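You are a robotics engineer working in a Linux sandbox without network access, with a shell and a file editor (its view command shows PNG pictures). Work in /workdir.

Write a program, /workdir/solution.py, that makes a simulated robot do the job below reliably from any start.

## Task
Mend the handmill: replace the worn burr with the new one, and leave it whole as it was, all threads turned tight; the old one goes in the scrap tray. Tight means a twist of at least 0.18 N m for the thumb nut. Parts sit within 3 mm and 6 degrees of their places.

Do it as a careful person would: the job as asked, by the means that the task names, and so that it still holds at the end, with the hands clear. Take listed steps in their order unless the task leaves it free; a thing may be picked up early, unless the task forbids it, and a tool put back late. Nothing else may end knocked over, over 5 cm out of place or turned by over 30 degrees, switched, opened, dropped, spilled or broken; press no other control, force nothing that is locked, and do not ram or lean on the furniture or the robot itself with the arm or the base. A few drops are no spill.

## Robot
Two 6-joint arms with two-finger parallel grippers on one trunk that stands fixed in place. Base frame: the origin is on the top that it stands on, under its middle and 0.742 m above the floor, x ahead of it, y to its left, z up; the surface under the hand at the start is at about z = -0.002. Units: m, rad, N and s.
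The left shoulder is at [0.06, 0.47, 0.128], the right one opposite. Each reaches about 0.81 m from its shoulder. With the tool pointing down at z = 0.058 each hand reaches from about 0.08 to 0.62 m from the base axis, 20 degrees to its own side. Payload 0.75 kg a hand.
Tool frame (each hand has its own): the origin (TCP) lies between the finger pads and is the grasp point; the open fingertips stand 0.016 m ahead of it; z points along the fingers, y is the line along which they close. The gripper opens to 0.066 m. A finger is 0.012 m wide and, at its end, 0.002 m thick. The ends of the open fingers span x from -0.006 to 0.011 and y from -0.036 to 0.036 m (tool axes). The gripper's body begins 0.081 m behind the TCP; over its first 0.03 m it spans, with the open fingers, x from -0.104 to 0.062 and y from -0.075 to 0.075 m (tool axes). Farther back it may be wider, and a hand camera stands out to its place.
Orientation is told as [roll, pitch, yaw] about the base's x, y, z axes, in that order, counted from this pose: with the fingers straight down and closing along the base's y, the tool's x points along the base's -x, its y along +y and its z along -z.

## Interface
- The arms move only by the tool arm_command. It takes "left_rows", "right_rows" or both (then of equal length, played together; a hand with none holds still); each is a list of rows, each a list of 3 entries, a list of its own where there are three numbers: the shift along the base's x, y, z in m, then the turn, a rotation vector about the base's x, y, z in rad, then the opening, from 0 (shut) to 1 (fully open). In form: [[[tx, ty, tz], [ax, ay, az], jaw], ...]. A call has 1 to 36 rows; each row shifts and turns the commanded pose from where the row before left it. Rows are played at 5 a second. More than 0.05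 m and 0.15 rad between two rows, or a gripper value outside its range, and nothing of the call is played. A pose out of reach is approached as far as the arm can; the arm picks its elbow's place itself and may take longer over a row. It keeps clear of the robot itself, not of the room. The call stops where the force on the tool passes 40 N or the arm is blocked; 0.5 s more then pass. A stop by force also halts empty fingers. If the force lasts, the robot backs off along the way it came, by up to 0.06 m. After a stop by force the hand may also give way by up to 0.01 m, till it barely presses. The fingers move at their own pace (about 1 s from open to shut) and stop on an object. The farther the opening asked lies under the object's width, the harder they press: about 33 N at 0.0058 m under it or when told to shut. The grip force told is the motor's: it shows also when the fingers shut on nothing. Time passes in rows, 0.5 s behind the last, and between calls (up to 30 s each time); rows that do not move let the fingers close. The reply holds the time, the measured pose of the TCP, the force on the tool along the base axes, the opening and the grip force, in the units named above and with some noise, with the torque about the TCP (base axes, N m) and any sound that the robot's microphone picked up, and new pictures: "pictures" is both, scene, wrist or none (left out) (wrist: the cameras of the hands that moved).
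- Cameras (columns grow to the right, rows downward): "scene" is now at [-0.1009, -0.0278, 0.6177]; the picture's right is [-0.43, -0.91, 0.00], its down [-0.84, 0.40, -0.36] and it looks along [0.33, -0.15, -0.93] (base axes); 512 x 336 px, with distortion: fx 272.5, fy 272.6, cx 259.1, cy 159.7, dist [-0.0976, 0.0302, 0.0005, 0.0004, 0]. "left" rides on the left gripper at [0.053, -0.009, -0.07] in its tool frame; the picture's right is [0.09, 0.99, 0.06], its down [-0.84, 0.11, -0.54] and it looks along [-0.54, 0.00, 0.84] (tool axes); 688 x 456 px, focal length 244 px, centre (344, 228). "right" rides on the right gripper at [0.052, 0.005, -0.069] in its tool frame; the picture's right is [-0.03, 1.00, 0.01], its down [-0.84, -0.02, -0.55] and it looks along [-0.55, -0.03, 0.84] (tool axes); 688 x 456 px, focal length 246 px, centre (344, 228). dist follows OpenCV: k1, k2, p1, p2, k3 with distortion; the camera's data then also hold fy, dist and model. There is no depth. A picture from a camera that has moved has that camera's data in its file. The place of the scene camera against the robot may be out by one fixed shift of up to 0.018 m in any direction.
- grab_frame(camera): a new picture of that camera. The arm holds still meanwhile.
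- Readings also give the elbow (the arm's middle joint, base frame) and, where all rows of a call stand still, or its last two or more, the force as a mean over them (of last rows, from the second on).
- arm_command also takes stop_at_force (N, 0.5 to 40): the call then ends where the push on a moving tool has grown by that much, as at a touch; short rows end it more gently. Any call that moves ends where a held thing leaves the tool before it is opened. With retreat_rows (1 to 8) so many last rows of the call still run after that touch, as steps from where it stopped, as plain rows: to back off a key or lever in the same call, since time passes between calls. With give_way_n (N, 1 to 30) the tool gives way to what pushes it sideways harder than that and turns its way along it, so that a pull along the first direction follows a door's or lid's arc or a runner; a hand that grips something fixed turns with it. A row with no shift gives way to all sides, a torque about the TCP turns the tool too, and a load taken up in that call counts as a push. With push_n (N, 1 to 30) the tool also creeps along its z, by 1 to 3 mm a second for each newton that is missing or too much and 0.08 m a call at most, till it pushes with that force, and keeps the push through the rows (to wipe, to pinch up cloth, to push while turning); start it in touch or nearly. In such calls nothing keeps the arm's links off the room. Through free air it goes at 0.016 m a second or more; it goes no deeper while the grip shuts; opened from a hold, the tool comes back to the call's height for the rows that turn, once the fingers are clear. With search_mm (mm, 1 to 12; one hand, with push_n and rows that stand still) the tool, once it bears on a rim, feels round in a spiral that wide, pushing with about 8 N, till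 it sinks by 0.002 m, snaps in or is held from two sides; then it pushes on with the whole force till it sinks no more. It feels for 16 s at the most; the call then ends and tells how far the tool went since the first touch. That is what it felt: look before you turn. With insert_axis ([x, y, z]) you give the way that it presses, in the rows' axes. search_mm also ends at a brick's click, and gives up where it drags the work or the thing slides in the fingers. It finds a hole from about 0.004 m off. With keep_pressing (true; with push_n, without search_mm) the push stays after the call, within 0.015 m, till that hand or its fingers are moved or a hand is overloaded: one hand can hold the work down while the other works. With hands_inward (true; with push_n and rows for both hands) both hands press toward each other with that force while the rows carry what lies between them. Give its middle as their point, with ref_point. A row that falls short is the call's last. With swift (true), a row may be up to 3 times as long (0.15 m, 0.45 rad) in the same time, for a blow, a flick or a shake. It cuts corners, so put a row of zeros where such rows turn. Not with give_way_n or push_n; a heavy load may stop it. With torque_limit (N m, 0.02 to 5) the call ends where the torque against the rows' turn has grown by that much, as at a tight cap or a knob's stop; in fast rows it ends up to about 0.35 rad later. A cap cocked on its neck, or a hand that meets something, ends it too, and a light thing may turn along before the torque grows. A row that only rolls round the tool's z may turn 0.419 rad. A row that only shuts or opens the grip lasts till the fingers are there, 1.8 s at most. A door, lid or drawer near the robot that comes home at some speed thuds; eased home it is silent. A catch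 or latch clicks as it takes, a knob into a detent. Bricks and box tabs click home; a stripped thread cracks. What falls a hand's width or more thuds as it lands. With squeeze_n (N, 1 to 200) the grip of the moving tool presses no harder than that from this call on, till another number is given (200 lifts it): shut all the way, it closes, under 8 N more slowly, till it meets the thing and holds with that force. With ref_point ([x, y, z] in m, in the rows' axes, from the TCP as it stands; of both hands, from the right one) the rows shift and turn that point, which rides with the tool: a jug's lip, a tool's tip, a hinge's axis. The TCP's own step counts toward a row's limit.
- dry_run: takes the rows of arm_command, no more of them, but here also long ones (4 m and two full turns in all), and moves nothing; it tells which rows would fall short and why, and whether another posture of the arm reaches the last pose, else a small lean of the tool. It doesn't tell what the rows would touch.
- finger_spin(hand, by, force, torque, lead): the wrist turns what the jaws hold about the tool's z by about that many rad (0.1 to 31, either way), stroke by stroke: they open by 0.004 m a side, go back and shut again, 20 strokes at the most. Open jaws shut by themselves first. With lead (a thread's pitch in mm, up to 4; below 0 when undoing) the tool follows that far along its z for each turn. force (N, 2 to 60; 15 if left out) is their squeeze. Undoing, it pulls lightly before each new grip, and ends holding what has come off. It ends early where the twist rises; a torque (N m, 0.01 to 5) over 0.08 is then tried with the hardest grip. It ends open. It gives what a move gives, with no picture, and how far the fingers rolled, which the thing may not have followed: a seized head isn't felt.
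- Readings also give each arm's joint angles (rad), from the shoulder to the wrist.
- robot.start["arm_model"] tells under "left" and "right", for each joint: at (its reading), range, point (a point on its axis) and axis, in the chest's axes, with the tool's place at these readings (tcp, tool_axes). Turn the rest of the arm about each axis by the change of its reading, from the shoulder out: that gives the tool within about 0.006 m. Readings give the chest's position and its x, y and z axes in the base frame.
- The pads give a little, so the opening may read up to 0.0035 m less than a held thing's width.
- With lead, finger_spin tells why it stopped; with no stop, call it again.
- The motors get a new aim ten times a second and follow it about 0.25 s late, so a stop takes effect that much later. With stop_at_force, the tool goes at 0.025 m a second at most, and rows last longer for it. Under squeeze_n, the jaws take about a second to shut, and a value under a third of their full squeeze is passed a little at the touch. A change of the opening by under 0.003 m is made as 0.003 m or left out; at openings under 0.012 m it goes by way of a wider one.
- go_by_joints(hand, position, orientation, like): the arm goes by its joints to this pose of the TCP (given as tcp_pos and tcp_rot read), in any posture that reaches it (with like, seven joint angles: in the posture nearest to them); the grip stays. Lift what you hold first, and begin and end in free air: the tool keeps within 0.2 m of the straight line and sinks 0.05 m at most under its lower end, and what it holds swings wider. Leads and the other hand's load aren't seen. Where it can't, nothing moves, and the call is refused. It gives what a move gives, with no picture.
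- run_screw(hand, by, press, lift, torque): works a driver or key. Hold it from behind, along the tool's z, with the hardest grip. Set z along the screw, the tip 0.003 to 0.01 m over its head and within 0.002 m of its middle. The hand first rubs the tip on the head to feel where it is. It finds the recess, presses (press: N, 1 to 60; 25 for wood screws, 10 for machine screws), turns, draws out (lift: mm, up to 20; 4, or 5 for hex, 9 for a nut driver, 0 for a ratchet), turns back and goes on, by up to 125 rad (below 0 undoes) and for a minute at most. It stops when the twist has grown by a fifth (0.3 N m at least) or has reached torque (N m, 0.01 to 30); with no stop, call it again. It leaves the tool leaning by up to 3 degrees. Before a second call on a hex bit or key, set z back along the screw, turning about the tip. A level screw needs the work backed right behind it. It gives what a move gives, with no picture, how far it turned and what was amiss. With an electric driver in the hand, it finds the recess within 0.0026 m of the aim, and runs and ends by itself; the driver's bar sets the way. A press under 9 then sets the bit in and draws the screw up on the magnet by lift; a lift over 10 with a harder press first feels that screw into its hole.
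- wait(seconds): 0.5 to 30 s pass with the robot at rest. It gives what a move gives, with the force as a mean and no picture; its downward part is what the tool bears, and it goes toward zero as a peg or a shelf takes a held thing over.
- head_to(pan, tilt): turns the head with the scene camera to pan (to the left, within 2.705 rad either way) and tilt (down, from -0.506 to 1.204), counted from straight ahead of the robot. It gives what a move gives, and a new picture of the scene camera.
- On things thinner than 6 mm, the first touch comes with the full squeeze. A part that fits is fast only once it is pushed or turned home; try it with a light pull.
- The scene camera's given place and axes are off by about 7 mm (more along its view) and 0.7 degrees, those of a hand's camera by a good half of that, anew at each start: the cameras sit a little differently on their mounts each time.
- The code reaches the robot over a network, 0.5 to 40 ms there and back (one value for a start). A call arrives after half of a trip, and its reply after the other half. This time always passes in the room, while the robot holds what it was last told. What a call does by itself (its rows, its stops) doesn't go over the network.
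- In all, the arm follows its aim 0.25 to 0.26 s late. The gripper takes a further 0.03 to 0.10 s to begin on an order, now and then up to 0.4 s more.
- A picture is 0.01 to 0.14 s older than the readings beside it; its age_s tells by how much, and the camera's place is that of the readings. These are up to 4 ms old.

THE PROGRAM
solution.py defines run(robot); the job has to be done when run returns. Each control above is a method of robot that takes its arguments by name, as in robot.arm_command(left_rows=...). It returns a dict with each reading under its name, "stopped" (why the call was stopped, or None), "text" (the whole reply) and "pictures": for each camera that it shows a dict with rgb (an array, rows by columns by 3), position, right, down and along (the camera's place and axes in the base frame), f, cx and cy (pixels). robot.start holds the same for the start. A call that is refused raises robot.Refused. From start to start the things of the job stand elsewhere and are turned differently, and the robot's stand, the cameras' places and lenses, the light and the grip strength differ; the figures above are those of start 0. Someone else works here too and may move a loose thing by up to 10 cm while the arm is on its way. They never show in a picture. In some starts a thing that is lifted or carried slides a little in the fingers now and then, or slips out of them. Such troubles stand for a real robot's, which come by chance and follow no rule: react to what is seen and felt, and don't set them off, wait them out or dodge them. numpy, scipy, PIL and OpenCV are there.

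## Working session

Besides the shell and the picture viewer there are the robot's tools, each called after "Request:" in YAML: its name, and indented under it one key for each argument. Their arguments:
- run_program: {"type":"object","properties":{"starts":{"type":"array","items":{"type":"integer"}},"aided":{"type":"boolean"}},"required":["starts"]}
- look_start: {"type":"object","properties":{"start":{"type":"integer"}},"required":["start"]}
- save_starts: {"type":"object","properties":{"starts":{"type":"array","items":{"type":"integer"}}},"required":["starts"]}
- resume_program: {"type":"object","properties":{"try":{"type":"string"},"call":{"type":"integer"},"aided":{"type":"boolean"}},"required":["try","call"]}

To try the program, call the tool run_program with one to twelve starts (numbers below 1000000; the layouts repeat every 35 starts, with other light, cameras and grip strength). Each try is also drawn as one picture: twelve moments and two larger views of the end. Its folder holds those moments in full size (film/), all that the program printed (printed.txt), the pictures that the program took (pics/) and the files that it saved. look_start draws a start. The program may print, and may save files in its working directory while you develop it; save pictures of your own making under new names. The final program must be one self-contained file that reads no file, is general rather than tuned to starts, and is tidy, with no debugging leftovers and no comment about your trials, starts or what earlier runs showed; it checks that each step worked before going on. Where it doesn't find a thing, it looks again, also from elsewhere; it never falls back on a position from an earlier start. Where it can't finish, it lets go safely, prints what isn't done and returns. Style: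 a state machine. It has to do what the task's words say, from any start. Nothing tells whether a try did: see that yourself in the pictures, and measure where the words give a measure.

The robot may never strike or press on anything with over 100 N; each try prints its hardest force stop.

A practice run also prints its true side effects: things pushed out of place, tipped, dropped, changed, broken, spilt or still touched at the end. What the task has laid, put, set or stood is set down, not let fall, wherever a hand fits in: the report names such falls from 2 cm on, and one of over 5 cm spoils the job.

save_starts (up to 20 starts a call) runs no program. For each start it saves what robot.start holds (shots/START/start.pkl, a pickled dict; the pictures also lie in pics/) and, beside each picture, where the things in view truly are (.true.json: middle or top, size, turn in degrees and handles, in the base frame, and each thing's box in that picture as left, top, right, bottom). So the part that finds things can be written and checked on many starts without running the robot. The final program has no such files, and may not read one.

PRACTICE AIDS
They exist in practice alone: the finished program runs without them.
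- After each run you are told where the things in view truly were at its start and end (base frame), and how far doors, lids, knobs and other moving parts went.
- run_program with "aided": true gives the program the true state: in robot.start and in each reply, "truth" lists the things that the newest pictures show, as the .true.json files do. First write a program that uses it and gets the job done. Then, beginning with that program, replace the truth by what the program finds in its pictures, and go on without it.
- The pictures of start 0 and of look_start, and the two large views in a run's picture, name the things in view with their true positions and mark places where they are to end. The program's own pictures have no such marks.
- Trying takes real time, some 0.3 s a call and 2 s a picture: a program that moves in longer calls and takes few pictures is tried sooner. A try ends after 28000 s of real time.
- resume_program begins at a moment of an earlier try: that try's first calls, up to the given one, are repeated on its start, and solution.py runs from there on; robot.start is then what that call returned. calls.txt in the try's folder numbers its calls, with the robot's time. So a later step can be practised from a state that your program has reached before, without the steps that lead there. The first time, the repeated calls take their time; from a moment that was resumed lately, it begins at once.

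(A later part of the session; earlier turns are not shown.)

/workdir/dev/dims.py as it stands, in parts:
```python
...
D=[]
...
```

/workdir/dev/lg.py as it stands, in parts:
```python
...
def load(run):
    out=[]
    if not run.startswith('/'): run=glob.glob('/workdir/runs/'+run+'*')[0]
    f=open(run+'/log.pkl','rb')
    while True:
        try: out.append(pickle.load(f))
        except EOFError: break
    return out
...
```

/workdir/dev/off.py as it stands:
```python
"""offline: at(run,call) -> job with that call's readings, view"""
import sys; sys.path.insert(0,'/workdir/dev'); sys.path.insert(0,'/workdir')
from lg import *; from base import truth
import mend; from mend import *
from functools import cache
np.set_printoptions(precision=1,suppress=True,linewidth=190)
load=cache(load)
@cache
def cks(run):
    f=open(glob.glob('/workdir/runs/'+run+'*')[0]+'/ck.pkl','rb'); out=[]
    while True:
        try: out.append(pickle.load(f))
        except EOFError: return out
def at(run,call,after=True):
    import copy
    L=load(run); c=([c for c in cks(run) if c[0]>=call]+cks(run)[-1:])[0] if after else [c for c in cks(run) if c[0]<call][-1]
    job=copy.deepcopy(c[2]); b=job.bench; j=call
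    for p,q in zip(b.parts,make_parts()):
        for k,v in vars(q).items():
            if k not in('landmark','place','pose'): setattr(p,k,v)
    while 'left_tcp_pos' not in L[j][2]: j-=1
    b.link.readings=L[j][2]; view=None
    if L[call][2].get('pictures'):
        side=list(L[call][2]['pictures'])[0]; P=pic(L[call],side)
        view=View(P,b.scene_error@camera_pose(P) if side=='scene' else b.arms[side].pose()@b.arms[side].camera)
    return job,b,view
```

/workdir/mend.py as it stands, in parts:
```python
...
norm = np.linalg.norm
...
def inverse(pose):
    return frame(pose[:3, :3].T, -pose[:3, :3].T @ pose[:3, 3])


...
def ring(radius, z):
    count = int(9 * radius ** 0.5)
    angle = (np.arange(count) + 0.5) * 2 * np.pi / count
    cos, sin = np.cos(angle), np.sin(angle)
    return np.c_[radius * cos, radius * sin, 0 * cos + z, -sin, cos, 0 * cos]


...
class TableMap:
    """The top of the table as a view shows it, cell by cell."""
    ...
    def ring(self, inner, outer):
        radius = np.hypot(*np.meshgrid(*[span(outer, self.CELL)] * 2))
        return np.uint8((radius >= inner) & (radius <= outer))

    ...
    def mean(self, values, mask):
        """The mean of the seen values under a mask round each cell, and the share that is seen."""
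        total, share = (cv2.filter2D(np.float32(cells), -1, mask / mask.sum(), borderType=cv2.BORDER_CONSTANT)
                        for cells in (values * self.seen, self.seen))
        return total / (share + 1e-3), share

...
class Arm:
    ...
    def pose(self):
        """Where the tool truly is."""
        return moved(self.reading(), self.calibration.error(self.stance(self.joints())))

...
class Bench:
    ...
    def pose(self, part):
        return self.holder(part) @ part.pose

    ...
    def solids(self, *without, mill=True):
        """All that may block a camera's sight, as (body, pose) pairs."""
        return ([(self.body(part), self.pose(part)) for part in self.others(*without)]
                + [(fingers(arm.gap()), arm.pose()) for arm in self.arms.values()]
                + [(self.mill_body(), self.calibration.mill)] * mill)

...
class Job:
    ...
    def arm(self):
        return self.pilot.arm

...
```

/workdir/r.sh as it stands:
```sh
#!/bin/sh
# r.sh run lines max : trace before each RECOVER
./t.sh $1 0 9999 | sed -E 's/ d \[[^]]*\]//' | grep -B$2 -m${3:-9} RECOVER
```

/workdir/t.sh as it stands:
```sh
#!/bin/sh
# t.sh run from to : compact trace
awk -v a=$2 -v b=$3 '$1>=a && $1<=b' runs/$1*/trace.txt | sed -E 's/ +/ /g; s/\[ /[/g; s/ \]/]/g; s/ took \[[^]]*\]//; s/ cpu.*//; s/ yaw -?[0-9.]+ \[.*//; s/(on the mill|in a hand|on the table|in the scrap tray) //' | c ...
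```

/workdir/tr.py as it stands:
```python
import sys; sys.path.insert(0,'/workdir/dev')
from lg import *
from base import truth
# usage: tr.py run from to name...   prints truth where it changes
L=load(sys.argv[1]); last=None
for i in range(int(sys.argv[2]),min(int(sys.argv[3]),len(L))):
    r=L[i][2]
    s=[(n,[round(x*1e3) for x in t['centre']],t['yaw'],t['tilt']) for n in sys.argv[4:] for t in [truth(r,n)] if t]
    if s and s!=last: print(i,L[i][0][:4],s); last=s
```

View /workdir/runs/029_start8/film.png

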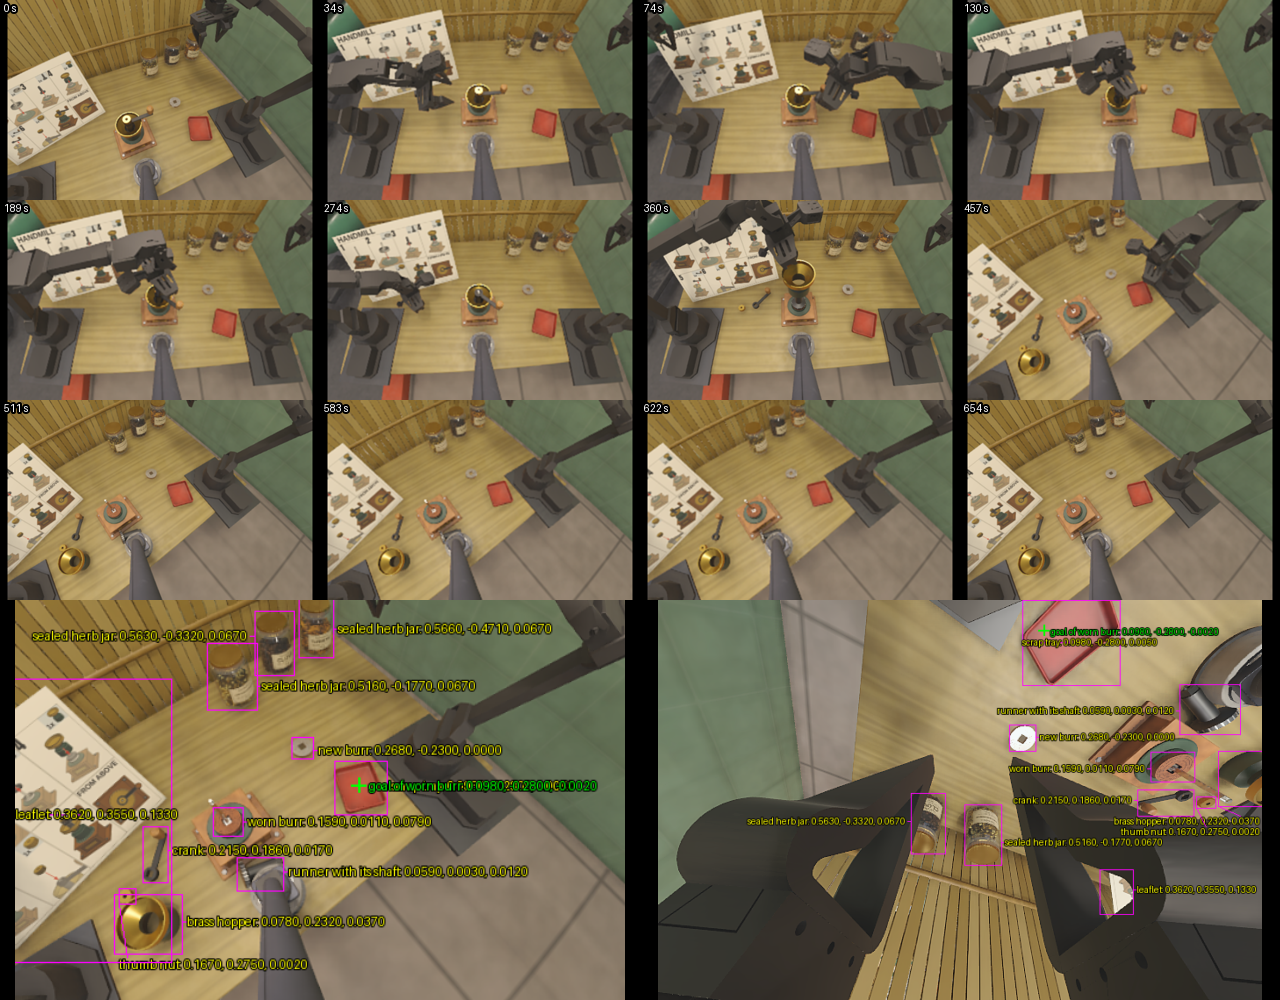

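```bash
cd /workdir && sed -i 's#runs/$1\*/trace.txt#$(ls -d runs/$1* | head -1)/trace.txt#' t.sh && cat dev/lg.py v.py o.py && for s in 6 9 10 11 3 16; do echo == $s; ./t.sh 029_start$s 0 9999 | grep -A4 INSPECT | head -8; done; python3 tr.py 029_start8 195 215 runner; python3 tr.py 029_start15 134 217 crank; python3 - <<'EOF'
import sys; sys.path.insert(0,'/workdir/dev')
from lg import *
for run,a,h in(('029_start8',198,'right'),('029_start15',136,'left')):
    L=load(run)
    for i in range(a-4,a+5):
        r=L[i][2]
        if h+'_tcp_pos' in r: print(run,i,L[i][0],len(L[i][1].get(h+'_rows',[])),r['clock'],r[h+'_tcp_pos'],r[h+'_finger_gap'],r[h+'_grasp_force'])
EOF
```

```text
import pickle,cv2,numpy as np,glob
def load(run):
    out=[]
    if not run.startswith('/'): run=glob.glob('/workdir/runs/'+run+'*')[0]
    f=open(run+'/log.pkl','rb')
    while True:
        try: out.append(pickle.load(f))
        except EOFError: break
    return out
def pic(entry,cam):
    p=dict(entry[2]['pictures'][cam]); p['rgb']=cv2.imdecode(p['rgb'],1); return p
import sys; sys.path.insert(0,'/workdir/dev')
from lg import *; from crop import tile
# usage: v.py run cols zoom x0,y0,x1,y1 idx[cam]...
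L=load(sys.argv[1]); n=int(sys.argv[2]); k=float(sys.argv[3]); x0,y0,x1,y1=map(int,sys.argv[4].split(',')); ims=[]
for a in sys.argv[5:]:
    c={'l':'left','r':'right','s':'scene'}.get(a[-1]); i=int(a.rstrip('lrs'))
    c=c or list(L[i][2]['pictures'])[0]
    im=pic(L[i],c)['rgb'][:,:,::-1]
    if c!='scene': im=cv2.rotate(im,cv2.ROTATE_180)[y0:y1,x0:x1]
    im=cv2.resize((255*(im/255)**0.8).astype(np.uint8),None,fx=k,fy=k,interpolation=cv2.INTER_CUBIC); cv2.putText(im,a,(3,14),0,0.5,(0,255,255)); ims.append(im)
tile(ims,n,'/workdir/pics/a.png')
import sys; sys.path.insert(0,'/workdir/dev')
from lg import *; from crop import tile
# usage: o.py run cols size idx:tag ...   (outline overlays; tag '-' prefix = no dots)
run=glob.glob('/workdir/runs/'+sys.argv[1]+'*')[0]; L=load(run); V=[]; f=open(run+'/views.pkl','rb')
while True:
    try: V.append(pickle.load(f))
    except EOFError: break
S=int(sys.argv[3]); ims=[]
for a in sys.argv[4:]:
    i,tag=a.split(':'); i=int(i); v=[x for x in V if x[0]==i and tag.lstrip('-') in x[1]][-1]; px=v[3]
    j=i
    while not L[j][2].get('pictures'): j-=1
    im=pic(L[j],list(L[j][2]['pictures'])[0])['rgb'][:,:,::-1]; c=(px.max(0)+px.min(0))/2; h=(px.max(0)-px.min(0)).max()*0.7; k=S/2/h
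    M=np.array([[-k,0,S/2+k*c[0]],[0,-k,S/2+k*c[1]]]); im=cv2.warpAffine((255*(im/255)**0.8).astype(np.uint8),M,(S,S),flags=cv2.INTER_CUBIC)
    for p in (px@M[:,:2].T+M[:,2]) if tag[0]!='-' else []: cv2.circle(im,tuple(np.rint(p*8).astype(int)),10,(255,255,0),-1,cv2.LINE_AA,3)
    cv2.putText(im,f'{a} {v[2]:.2f}',(3,14),0,0.5,(0,255,255)); ims.append(im)
tile(ims,int(sys.argv[2]),'/workdir/pics/a.png')
== 6
532 INSPECT thumb nut clock 965.0
532 SEEK crank clock 965.0
536 APPROACH crank clock 975.0
540 crank q0.75 d [-26.3 -5.4 -9.7 0.6 -2.5 -3.5] [2.6 0.5 -0.6] r[0. 1.2 -1.9] ERR [0.4 -2.9 -0.4] yaw -0 tilt 1/0
540 TAKE crank clock 980.5
--
607 INSPECT thumb nut clock 1060.0
607 SEEK crank clock 1060.0
== 9
505 INSPECT thumb nut clock 932.0
505 SEEK crank clock 932.0
509 APPROACH crank clock 942.4
513 crank q0.72 d [-40.7 -11.7 -13.5 0.4 0.7 -2.9] [-0.6 0.5 0.4] r[0.1 0.6 -0.8] ERR [-0.1 0.2 0.4] yaw 0 tilt 1/0
513 TAKE crank clock 947.7
--
563 INSPECT thumb nut clock 1007.7
563 SEEK crank clock 1007.7
== 10
513 INSPECT thumb nut clock 930.6
513 SEEK crank clock 930.6
516 APPROACH crank clock 940.0
520 crank q0.73 d [-24.4 -7.7 -4.2 -0.1 -2.3 -3.2] [2.4 -0.3 -0.4] r[-0.2 1.5 -1.4] ERR [-0.6 -2.8 -1.5] yaw 0 tilt 2/0
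520 TAKE crank clock 945.4
--
577 INSPECT thumb nut clock 1009.9
577 SEEK crank clock 1009.9
== 11
581 INSPECT thumb nut clock 974.9
581 SEEK crank clock 974.9
584 APPROACH crank clock 983.3
588 crank q0.73 d [-40.6 -6. -11.1 -0.1 0.3 -2.7] [-0.2 0. 0.4] r[-0. 0.5 0.] ERR [0.6 0. 0.7] yaw -0 tilt 0/0
588 TAKE crank clock 988.6
--
642 INSPECT thumb nut clock 1051.2
642 SEEK crank clock 1051.2
== 3
499 INSPECT thumb nut clock 894.1
499 SEEK crank clock 894.1
503 FINISH crank clock 903.9
504 END
== 16
508 INSPECT thumb nut clock 939.8
508 SEEK crank clock 939.8
512 FINISH crank clock 950.1
513 END
195 arm_ [('runner', [157, 9, 235], -127.0, 1)]
196 arm_ [('runner', [158, 10, 237], -127.0, 1)]
197 arm_ [('runner', [159, 10, 243], -127.0, 2)]
200 arm_ [('runner', [159, 10, 248], -127.0, 2)]
201 arm_ [('runner', [59, 3, 12], 166.0, 104)]
134 arm_ [('crank', [121, 68, 224], -167.0, 3)]
135 arm_ [('crank', [121, 67, 227], -167.0, 3)]
138 arm_ [('crank', [121, 68, 242], -167.0, 4)]
139 arm_ [('crank', [-414, 7, -655], 98.0, 43)]
140 arm_ [('crank', [-230, -128, -729], 162.0, 90)]
029_start8 194 arm_command 2 402.2 [0.1618, 0.0023, 0.1416] 0.0238 28.5
029_start8 195 arm_command 21 407.0 [0.1567, 0.0028, 0.2483] 0.0238 27.9
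029_start8 196 arm_command 3 408.2 [0.1571, 0.0035, 0.2498] 0.0238 28.2
029_start8 197 arm_command 3 409.3 [0.1578, 0.0037, 0.2557] 0.0238 28.0
029_start8 199 head_to 0 410.9 [0.1578, 0.0037, 0.256] 0.0238 28.3
029_start8 200 arm_command 2 413.0 [0.1581, 0.0029, 0.2605] 0.0238 28.2
029_start8 201 arm_command 12 416.3 [0.0607, -0.1462, 0.2736] 0.0 21.7
029_start8 202 arm_command 2 417.9 [0.0607, -0.1462, 0.2736] 0.04 0.0
029_start15 132 arm_command 3 310.9 [0.1345, 0.0718, 0.1799] 0.0301 0.0
029_start15 133 arm_command 2 312.3 [0.1343, 0.0721, 0.1792] 0.0131 32.8
029_start15 134 arm_command 9 314.6 [0.1336, 0.0751, 0.2167] 0.0131 33.4
029_start15 135 arm_command 2 315.6 [0.1338, 0.0743, 0.2197] 0.0131 33.1
029_start15 137 head_to 0 317.2 [0.1338, 0.0743, 0.2197] 0.0131 33.0
029_start15 138 arm_command 3 319.4 [0.1337, 0.0754, 0.2346] 0.0131 33.1
029_start15 139 arm_command 19 322.6 [0.0918, 0.122, 0.2484] 0.0 24.9
029_start15 140 arm_command 2 324.0 [0.0917, 0.122, 0.2484] 0.0301 0.1
```

```bash
cd /workdir; ./t.sh 029_start10 0 9999 | awk '/MOUNT hopper/{p=1} /SCREW_DOWN/{p=0} p' | grep -v settle | sed -E 's/ d \[[^]]*\]//' | cut -c1-120
```

```text
343 MOUNT hopper clock 654.8
348 mill l q0.68 raw [1.7 -3.9 -8.2 -0.5 -0.8 0.] unit 1.022
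348 hopper q0.89 [32.9 -42.4 86.7] r[-178.6 -20.2 -178.8] ERR [-1. -1. -0.2] yaw 3 tilt 0/0
350 push [-5.2 -3.3 -4. -0.2 0.4 0.6] F [3. -4.8 0.4] h 171.5
352 mill l q0.64 raw [-2.5 -1.6 1.7 -0.5 0.5 0.5] unit 1.022
352 hopper q0.88 [32.9 -42.2 86.7] r[-178.4 -20.2 -178.8] ERR [-0.6 -0.7 0.5] yaw 2 tilt 1/1
356 push [-4.6 -6.6 3.9 1.9 -1.1 0.7] F [0.3 -0.6 -0.5] h 86.4
358 mill l q0.67 raw [-0.6 3.3 6.2 0.2 0. -0.3] unit 1.022
358 hopper q0.88 [33. -41.9 86.7] r[-178.3 -20.2 -178.7] ERR [-0.4 -0.9 0.2] yaw 3 tilt 0/0
362 push [-5.6 -1.8 5.2 1.2 -1.4 3.3] F [1.2 0. 5.5] h 69.1
362 RELEASE hopper clock 682.4
363 push [-0.2 1.9 -0.8 -0.4 0.1 0.] F [-0.6 2.2 -2.2] h 69.2
365 CHECK hopper clock 686.4
366 hopper q0.85 [1.2 -0. -0.2] r[-0. 0. 0.3] ERR [0.1 -0.2 -0.2] yaw 3 tilt 0/0
366 CHOOSE hopper clock 686.4
366 APPROACH crank clock 686.4
371 crank q0.85 [31.3 182.6 -8.6] r[0.3 -0.3 -62.3] ERR [-0. 0.3 0.6] yaw 1 tilt 0/0
371 TAKE crank clock 696.4
374 crank q0.83 [31.3 182.8 -8.4] r[0.3 -0.3 -62.2] ERR [0. 0.5 0.9] yaw 1 tilt 0/0
376 push [-0.7 -1. -5.2 0. 0.5 -0.8] F [-0.4 0.4 3.4] h -0.1
377 push [-1.7 0.5 8.4 0.2 0.3 1.7] F [-1.5 5.3 10.4] h -0.1
378 push [-4.4 1.4 7.9 0.1 0.3 4.2] F [-1.5 7.7 22.2] h -0.1
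379 push [0.9 -1.8 -2.6 0. 0.1 0.1] F [-0.5 0.8 3.7] h -0.1
380 shut 0.0128 32.7
380 LIFT crank clock 706.0
381 push [9.2 -3.3 3.8 0.5 2.4 -1.2] F [0.3 0. -4.9] h 38.1
383 crank q0.83 [30.5 -0.1 11.5] r[-179.8 -11.1 179.9] ERR [-0.4 0.4 0.1] yaw 0 tilt 1/0
383 MOUNT crank clock 709.1
393 crank q0.78 [30.5 -0.1 11.6] r[-179.8 -11.1 180.] ERR [-1. -1. -0.4] yaw 0 tilt 0/1
397 push [2.1 -0.2 -2.8 0.5 -0.9 1.6] F [0.6 0.4 1.1] h 172.6
399 crank q0.77 [30.5 -0.1 11.3] r[-179.9 -11.3 -180.] ERR [-0.3 -0.6 -0.3] yaw 0 tilt 1/1
402 push [-3.5 0. 1.3 -0.2 -0.4 2.1] F [-0.2 0.2 2.3] h 163.0
402 ALIGN crank clock 733.1
403 screw False q6 -0.291 twist -0.02 gap 0.0128 [26.2 0.3 -11.1] [1.1 -1.9 2.1]
403 RELEASE crank clock 733.8
404 push [0. -0. -0. -0. -0.1 -0.1] F [-0.2 -0.5 -1.8] h 160.5
406 CHECK crank clock 737.8
407 crank q0.82 [0.2 -0.1 1.1] r[0. 6.2 0.2] ERR [-0.5 -0.2 0.5] yaw -0 tilt 6/7
407 CHOOSE crank clock 737.8
407 APPROACH thumb nut clock 737.8
413 thumb nut q0.72 [217.7 246.6 -9.] r[-0.1 -0.1 79.9] ERR [0.5 -0.6 0.2] yaw 7 tilt 0/0
413 TAKE thumb nut clock 755.2
417 thumb nut q0.66 [217.8 246.7 -8.5] r[-0.4 -0.1 79.9] ERR [0.6 -0.4 0.6] yaw 7 tilt 0/0
419 shut 0.0284 33.5
419 LIFT thumb nut clock 761.6
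420 push [-1. -0.4 1.5 -1.1 1.2 -0.9] F [-0.6 0.2 -2.8] h 38.0
422 thumb nut q0.64 [2.2 -0.2 17.5] r[179.9 -0.5 165.] ERR [0.5 -0.9 0.3] yaw 6 tilt 1/0
422 MOUNT thumb nut clock 764.7
427 thumb nut q0.71 [2.4 -0.1 17.3] r[-179.8 -1. 165.1] ERR [-0.4 -1.1 -0.3] yaw 7 tilt 1/1
429 push [-1.1 -1.1 1.9 -0.1 1.1 4.4] F [-0.2 1.1 11.] h 180.3
429 START_THREAD thumb nut clock 776.5
431 screw False q6 -2.834 twist 0.10 gap 0.028 [3.2 -0.3 12.4] [1.5 0.3 9.1]
432 push [27.3 12.1 -2.6 -0.8 0.5 -8.1] F [-0.9 0.7 -21.6] h 181.1
433 push [11.3 10. -3.6 -0.8 0.7 2.8] F [1.1 -4.5 3.2] h 181.0
```

```bash
cd /workdir && python3 v.py 029_start19 3 0.9 100,0,588,400 155 159 168 && cp pics/a.png pics/b.png; python3 tr.py 029_start19 150 175 crank; python3 - <<'EOF'
import sys; sys.path.insert(0,'/workdir/dev')
from off import *
for run,c in(('029_start19',160),('029_start28',177),('029_start15',132)):
    job,b,v=at(run,c); arm=job.arm
    print(run,(inverse(b.pose(b.crank))@arm.pose())[:3]*[1,1,1,1e3], b.unit)
EOF
```

```text
150 arm_ [('crank', [95, 58, 176], -144.0, 3)]
029_start19 [[  1.    0.   -0.1 -26.7]
 [ -0.   -1.   -0.    0.4]
 [ -0.1   0.   -1.   13.9]] 0.0009705181674249597
029_start28 [[  1.    0.   -0.1 -29.5]
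 [  0.   -1.    0.   -0.1]
 [ -0.1  -0.   -1.   14.2]] 0.0010830187644387179
029_start15 [[-1.   0.   0.2 29.1]
 [ 0.   1.  -0.  -0. ]
 [-0.2 -0.  -1.  13.4]] 0.0010423444360281612
```

```bash
cd /workdir && ./t.sh 029_start11 0 9999 | grep -n -E "tray|SCRAP|RECOVER" | head -50 | cut -c1-100; ./r.sh 029_start4 14 1; ./t.sh 029_start9 0 9999 | grep -B4 -A12 RECOVER | head -20;  ./r.sh 029_start6 8 1
```

```text
2:1 tray [199.6 -315.2 0.] r[0. 0. 80.2]
13:27 tray [180. -312. 0.] r[0. 0. 80.2]
178:231 SCRAP worn burr clock 453.7
179:235 tray False
180:236 tray [180. -309.1 0.] r[0. 0. 85.9]
181:238 tray False
182:239 tray [184.5 -319.5 0.] r[0. 0. 80.2]
183:241 tray False
184:242 tray [169.1 -304. 0.] r[0. 0. 80.2]
185:244 tray False
186:244 RECOVER worn burr clock 472.6
191:247 SCRAP worn burr clock 476.1
192:248 tray [179.2 -309.6 0.] r[0. 0. 80.2]
193:250 tray False
194:251 tray [184. -318. 0.] r[0. 0. 80.2]
195:253 tray False
196:254 tray [170. -304. 0.] r[0. 0. 80.2]
197:256 tray False
198:256 RECOVER worn burr clock 486.7
203:259 SCRAP worn burr clock 490.1
204:260 tray [182. -310. 0.] r[0. 0. 85.9]
205:262 tray False
206:263 tray [186. -318. 0.] r[0. 0. 85.9]
207:265 tray False
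208:266 tray [170. -304. 0.] r[0. 0. 85.9]
209:268 tray False
210:268 RECOVER worn burr clock 501.0
215:272 SCRAP worn burr clock 505.3
216:273 tray [179.4 -310.3 0.] r[0. 0. 85.9]
217:275 tray False
218:276 tray [184.5 -319.5 0.] r[0. 0. 80.2]
219:278 tray False
220:279 tray [170. -304. 0.] r[0. 0. 80.2]
221:281 tray False
222:281 RECOVER worn burr clock 516.4
227:285 SCRAP worn burr clock 520.7
228:286 tray [179.2 -310.4 0.] r[0. 0. 80.2]
229:288 tray False
230:289 tray [184. -318. 0.] r[0. 0. 80.2]
231:291 tray [174. -306. 0.] r[0. 0. 85.9]
243:307 tray [174. -300. 0.] r[0. 0. 80.2]
459 settle 1 [0.6 -2. 4.6 0.5 0.6 -0.8]
460 shut 0.0284 32.2
460 LIFT thumb nut clock 808.9
461 push [9.7 2.3 -1.8 -1.4 5.3 -3.2] F [-0.3 -0.1 -4.3] h 36.5
462 settle 1 [12.3 6.5 0.2 -1.4 3.7 -1.8]
463 thumb nut q0.77 [1.8 0. 18.] r[179.9 -0.7 150.3] ERR [0.5 -0.8 0.2] yaw 10 tilt 1/1
463 MOUNT thumb nut clock 812.2
467 settle 1 [-4.1 0.5 -0.2 0.4 0. 1.6]
468 thumb nut q0.71 [1.8 -0. 18.] r[-179.9 -1.1 150.3] ERR [0.4 -1. -0.4] yaw 11 tilt 1/0
469 settle 1 [-2.3 1.6 -0.6 -0.6 0.2 -1.9]
470 push [-12.1 -1.5 1.3 0.4 1.5 8.2] F [2.1 -9. 5.1] h 184.0
470 START_THREAD thumb nut clock 827.7
471 screw False q6 -1.725 twist 0.04 gap 0.0282 [3.6 -0.1 19.2] [0.2 0.7 -1.6]
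472 push [-9.3 24.1 -1.6 -0.7 0.5 -4.4] F [-1.7 2.3 -2.8] h 190.5
472 RECOVER thumb nut clock 836.1
274 new burr q0.60 d [-3.2 0.7 -0.5 0.2 0. 0.4] [0. -0. -0.9] r[-0.1 0.1 179.9] ERR [-0. -1. -0.9] yaw -0 tilt 0/0
274 CHOOSE new burr clock 531.3
274 APPROACH runner clock 531.3
279 runner q0.02 d [0. 0. 0. 0. 0. 0.] [274.3 -340.7 -5.4] r[0.2 -0.3 -118.7] ERR [29.4 65.8 -0.7] yaw 0 tilt 0/0
279 RECOVER runner clock 545.4
281 push [-0.8 -3.8 22.3 -1.7 0.4 -1.1] F [0.7 0.3 -3.4] h -0.8
281 SEEK runner clock 548.5
283 cand runner []
283 cand runner [(0.71, array([244.7, -408.1, -4.2])), (0.71, array([244.7, -408.1, -4.2]))]
283 APPROACH runner clock 551.2
289 runner q0.73 d [1.5 1.4 1.8 -1.6 -0. -0.2] [243.1 -408.1 -4.4] r[0.1 0.3 61.6] ERR [-1.6 -1.7 0.3] yaw 1 tilt 0/0
289 TAKE runner clock 565.2
290 settle 1 [-1.9 -3.8 -1. -0.2 -0.3 1.4]
292 runner q0.69 d [2.1 2.4 -0. 0.6 0.8 1.] [243.6 -407.4 -3.4] r[0.3 0.2 61.6] ERR [-1. -1. 1.3] yaw 1 tilt 0/0
293 settle 1 [0.5 1.7 -0.5 -0.2 0.3 -0.7]
294 shut 0.0224 33.2
294 LIFT runner clock 571.8
545 shut 0.0128 33.1
545 ALIGN crank clock 987.9
546 screw False q6 -0.140 twist -0.64 gap 0.0128 [26.2 0.5 -13.7] [1.4 -6.1 5.6]
547 screw False q6 -0.104 twist -0.67 gap 0.0128 [26.2 0.4 -13.7] [0.4 -5.6 5.4]
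547 RELEASE crank clock 989.6
548 push [-1.6 -0.2 -5.1 0.1 0. 0.1] F [1.6 -3.4 3.6] h 162.3
550 CHECK crank clock 993.6
551 crank q0.73 [3.1 0.3 0.1] r[-0.1 1.9 0.4] ERR [-0. -3.5 -0.2] yaw -0 tilt 2/0
551 RECOVER crank clock 993.6
```

```bash
cd /workdir && python3 v.py 029_start11 3 0.6 0,0,688,456 235 238 291; python3 - <<'EOF'
import sys; sys.path.insert(0,'/workdir/dev')
from off import *
for c in (235,238,291):
    job,b,v=at('029_start11',c); v.blockers=b.solids(); t=TableMap(v,b.level+.014)
    (inside, share), (around, _) = (t.mean(t.redness, t.ring(*radii)) for radii in ((0, 0.042), (0.08, 0.1)))
    i=np.unravel_index(norm(t.points[...,:2]-[.173,-.305],axis=2).argmin(),inside.shape)
    print(c,inside[i],share[i],around[i],np.median(t.redness[t.seen]))
EOF
```

```text
235 0.4579133 0.96275073 0.20667377 0.25096273
238 0.4684282 0.9541548 0.2102853 0.25131416
291 0.44174805 0.96275073 0.20731772 0.25309038
```

View /workdir/pics/a.png

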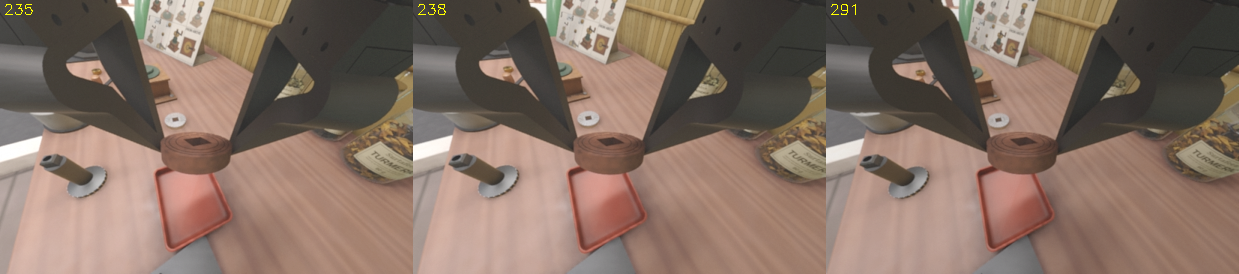

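```bash
cd /workdir && python3 - <<'EOF'
import sys; sys.path.insert(0,'/workdir/dev')
from dims import D
import numpy as np
for s in range(0,35,2):
    T=D[s]; z=T['leaflet']['foot_top_z'][0]; u=(T['brass hopper']['foot_top_z'][1]-z)/153.7; t=T.get('scrap tray')
    if t: print(s,round(u*1e3,3),{k:v for k,v in t.items() if k in('size','foot_top_z')},z)
EOF
python3 v.py 029_start11 1 3 230,250,430,440 235; cp pics/a.png pics/b.png; grep -h -A1 SCRAP runs/029_start{3,4,7,16}/trace.txt | cut -c1-60; python3 v.py 029_start3 1 3 230,250,430,440 $(grep -A1 SCRAP runs/029_start3/trace.txt | tail -1 | cut -d' ' -f1); python3 -c "
import cv2,numpy as np
cv2.imwrite('pics/a.png',np.hstack([cv2.imread('pics/a.png'),cv2.imread('pics/b.png')]))"
```

```text
0 1.002 {'size': [0.114, 0.098, 0.021], 'foot_top_z': [-0.002, 0.019]} -0.002
2 0.969 {'size': [0.111, 0.1, 0.021], 'foot_top_z': [-0.003, 0.018]} -0.003
4 1.028 {'size': [0.117, 0.1, 0.022], 'foot_top_z': [-0.003, 0.018]} -0.003
6 1.002 {'size': [0.118, 0.099, 0.022], 'foot_top_z': [-0.008, 0.014]} -0.008
8 1.034 {'size': [0.113, 0.096, 0.022], 'foot_top_z': [-0.006, 0.015]} -0.006
10 1.028 {'size': [0.114, 0.096, 0.021], 'foot_top_z': [-0.009, 0.012]} -0.009
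12 1.008 {'size': [0.116, 0.096, 0.021], 'foot_top_z': [-0.007, 0.015]} -0.007
14 0.989 {'size': [0.112, 0.093, 0.021], 'foot_top_z': [-0.005, 0.016]} -0.005
16 0.969 {'size': [0.111, 0.097, 0.021], 'foot_top_z': [-0.005, 0.016]} -0.005
18 1.008 {'size': [0.114, 0.099, 0.02], 'foot_top_z': [-0.006, 0.014]} -0.006
20 1.034 {'size': [0.113, 0.097, 0.021], 'foot_top_z': [-0.001, 0.021]} -0.001
22 1.034 {'size': [0.118, 0.098, 0.021], 'foot_top_z': [-0.004, 0.016]} -0.004
24 1.08 {'size': [0.113, 0.098, 0.021], 'foot_top_z': [-0.005, 0.016]} -0.005
26 0.976 {'size': [0.119, 0.096, 0.021], 'foot_top_z': [0.0, 0.021]} 0.0
28 1.08 {'size': [0.117, 0.096, 0.022], 'foot_top_z': [-0.001, 0.02]} -0.001
30 0.969 {'size': [0.116, 0.097, 0.021], 'foot_top_z': [-0.004, 0.017]} -0.004
34 1.067 {'size': [0.113, 0.098, 0.021], 'foot_top_z': [-0.002, 0.019]} -0.002
222 SCRAP worn burr clock 452.6 cpu 71 wall 644
226    tray [  65. -296.    0.] r[ 0.   0.  85.9]
--
272 SCRAP worn burr clock 525.5 cpu 77 wall 679
276    tray [ 237.3 -382.7    0. ] r[ 0.   0.  80.2]
--
225 SCRAP worn burr clock 441.1 cpu 75 wall 606
229    tray [ 128. -302.    0.] r[  0.    0.  -11.5]
--
240 SCRAP worn burr clock 480.3 cpu 80 wall 644
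244    tray [  82. -268.    0.] r[  0.    0.  -85.9]
```

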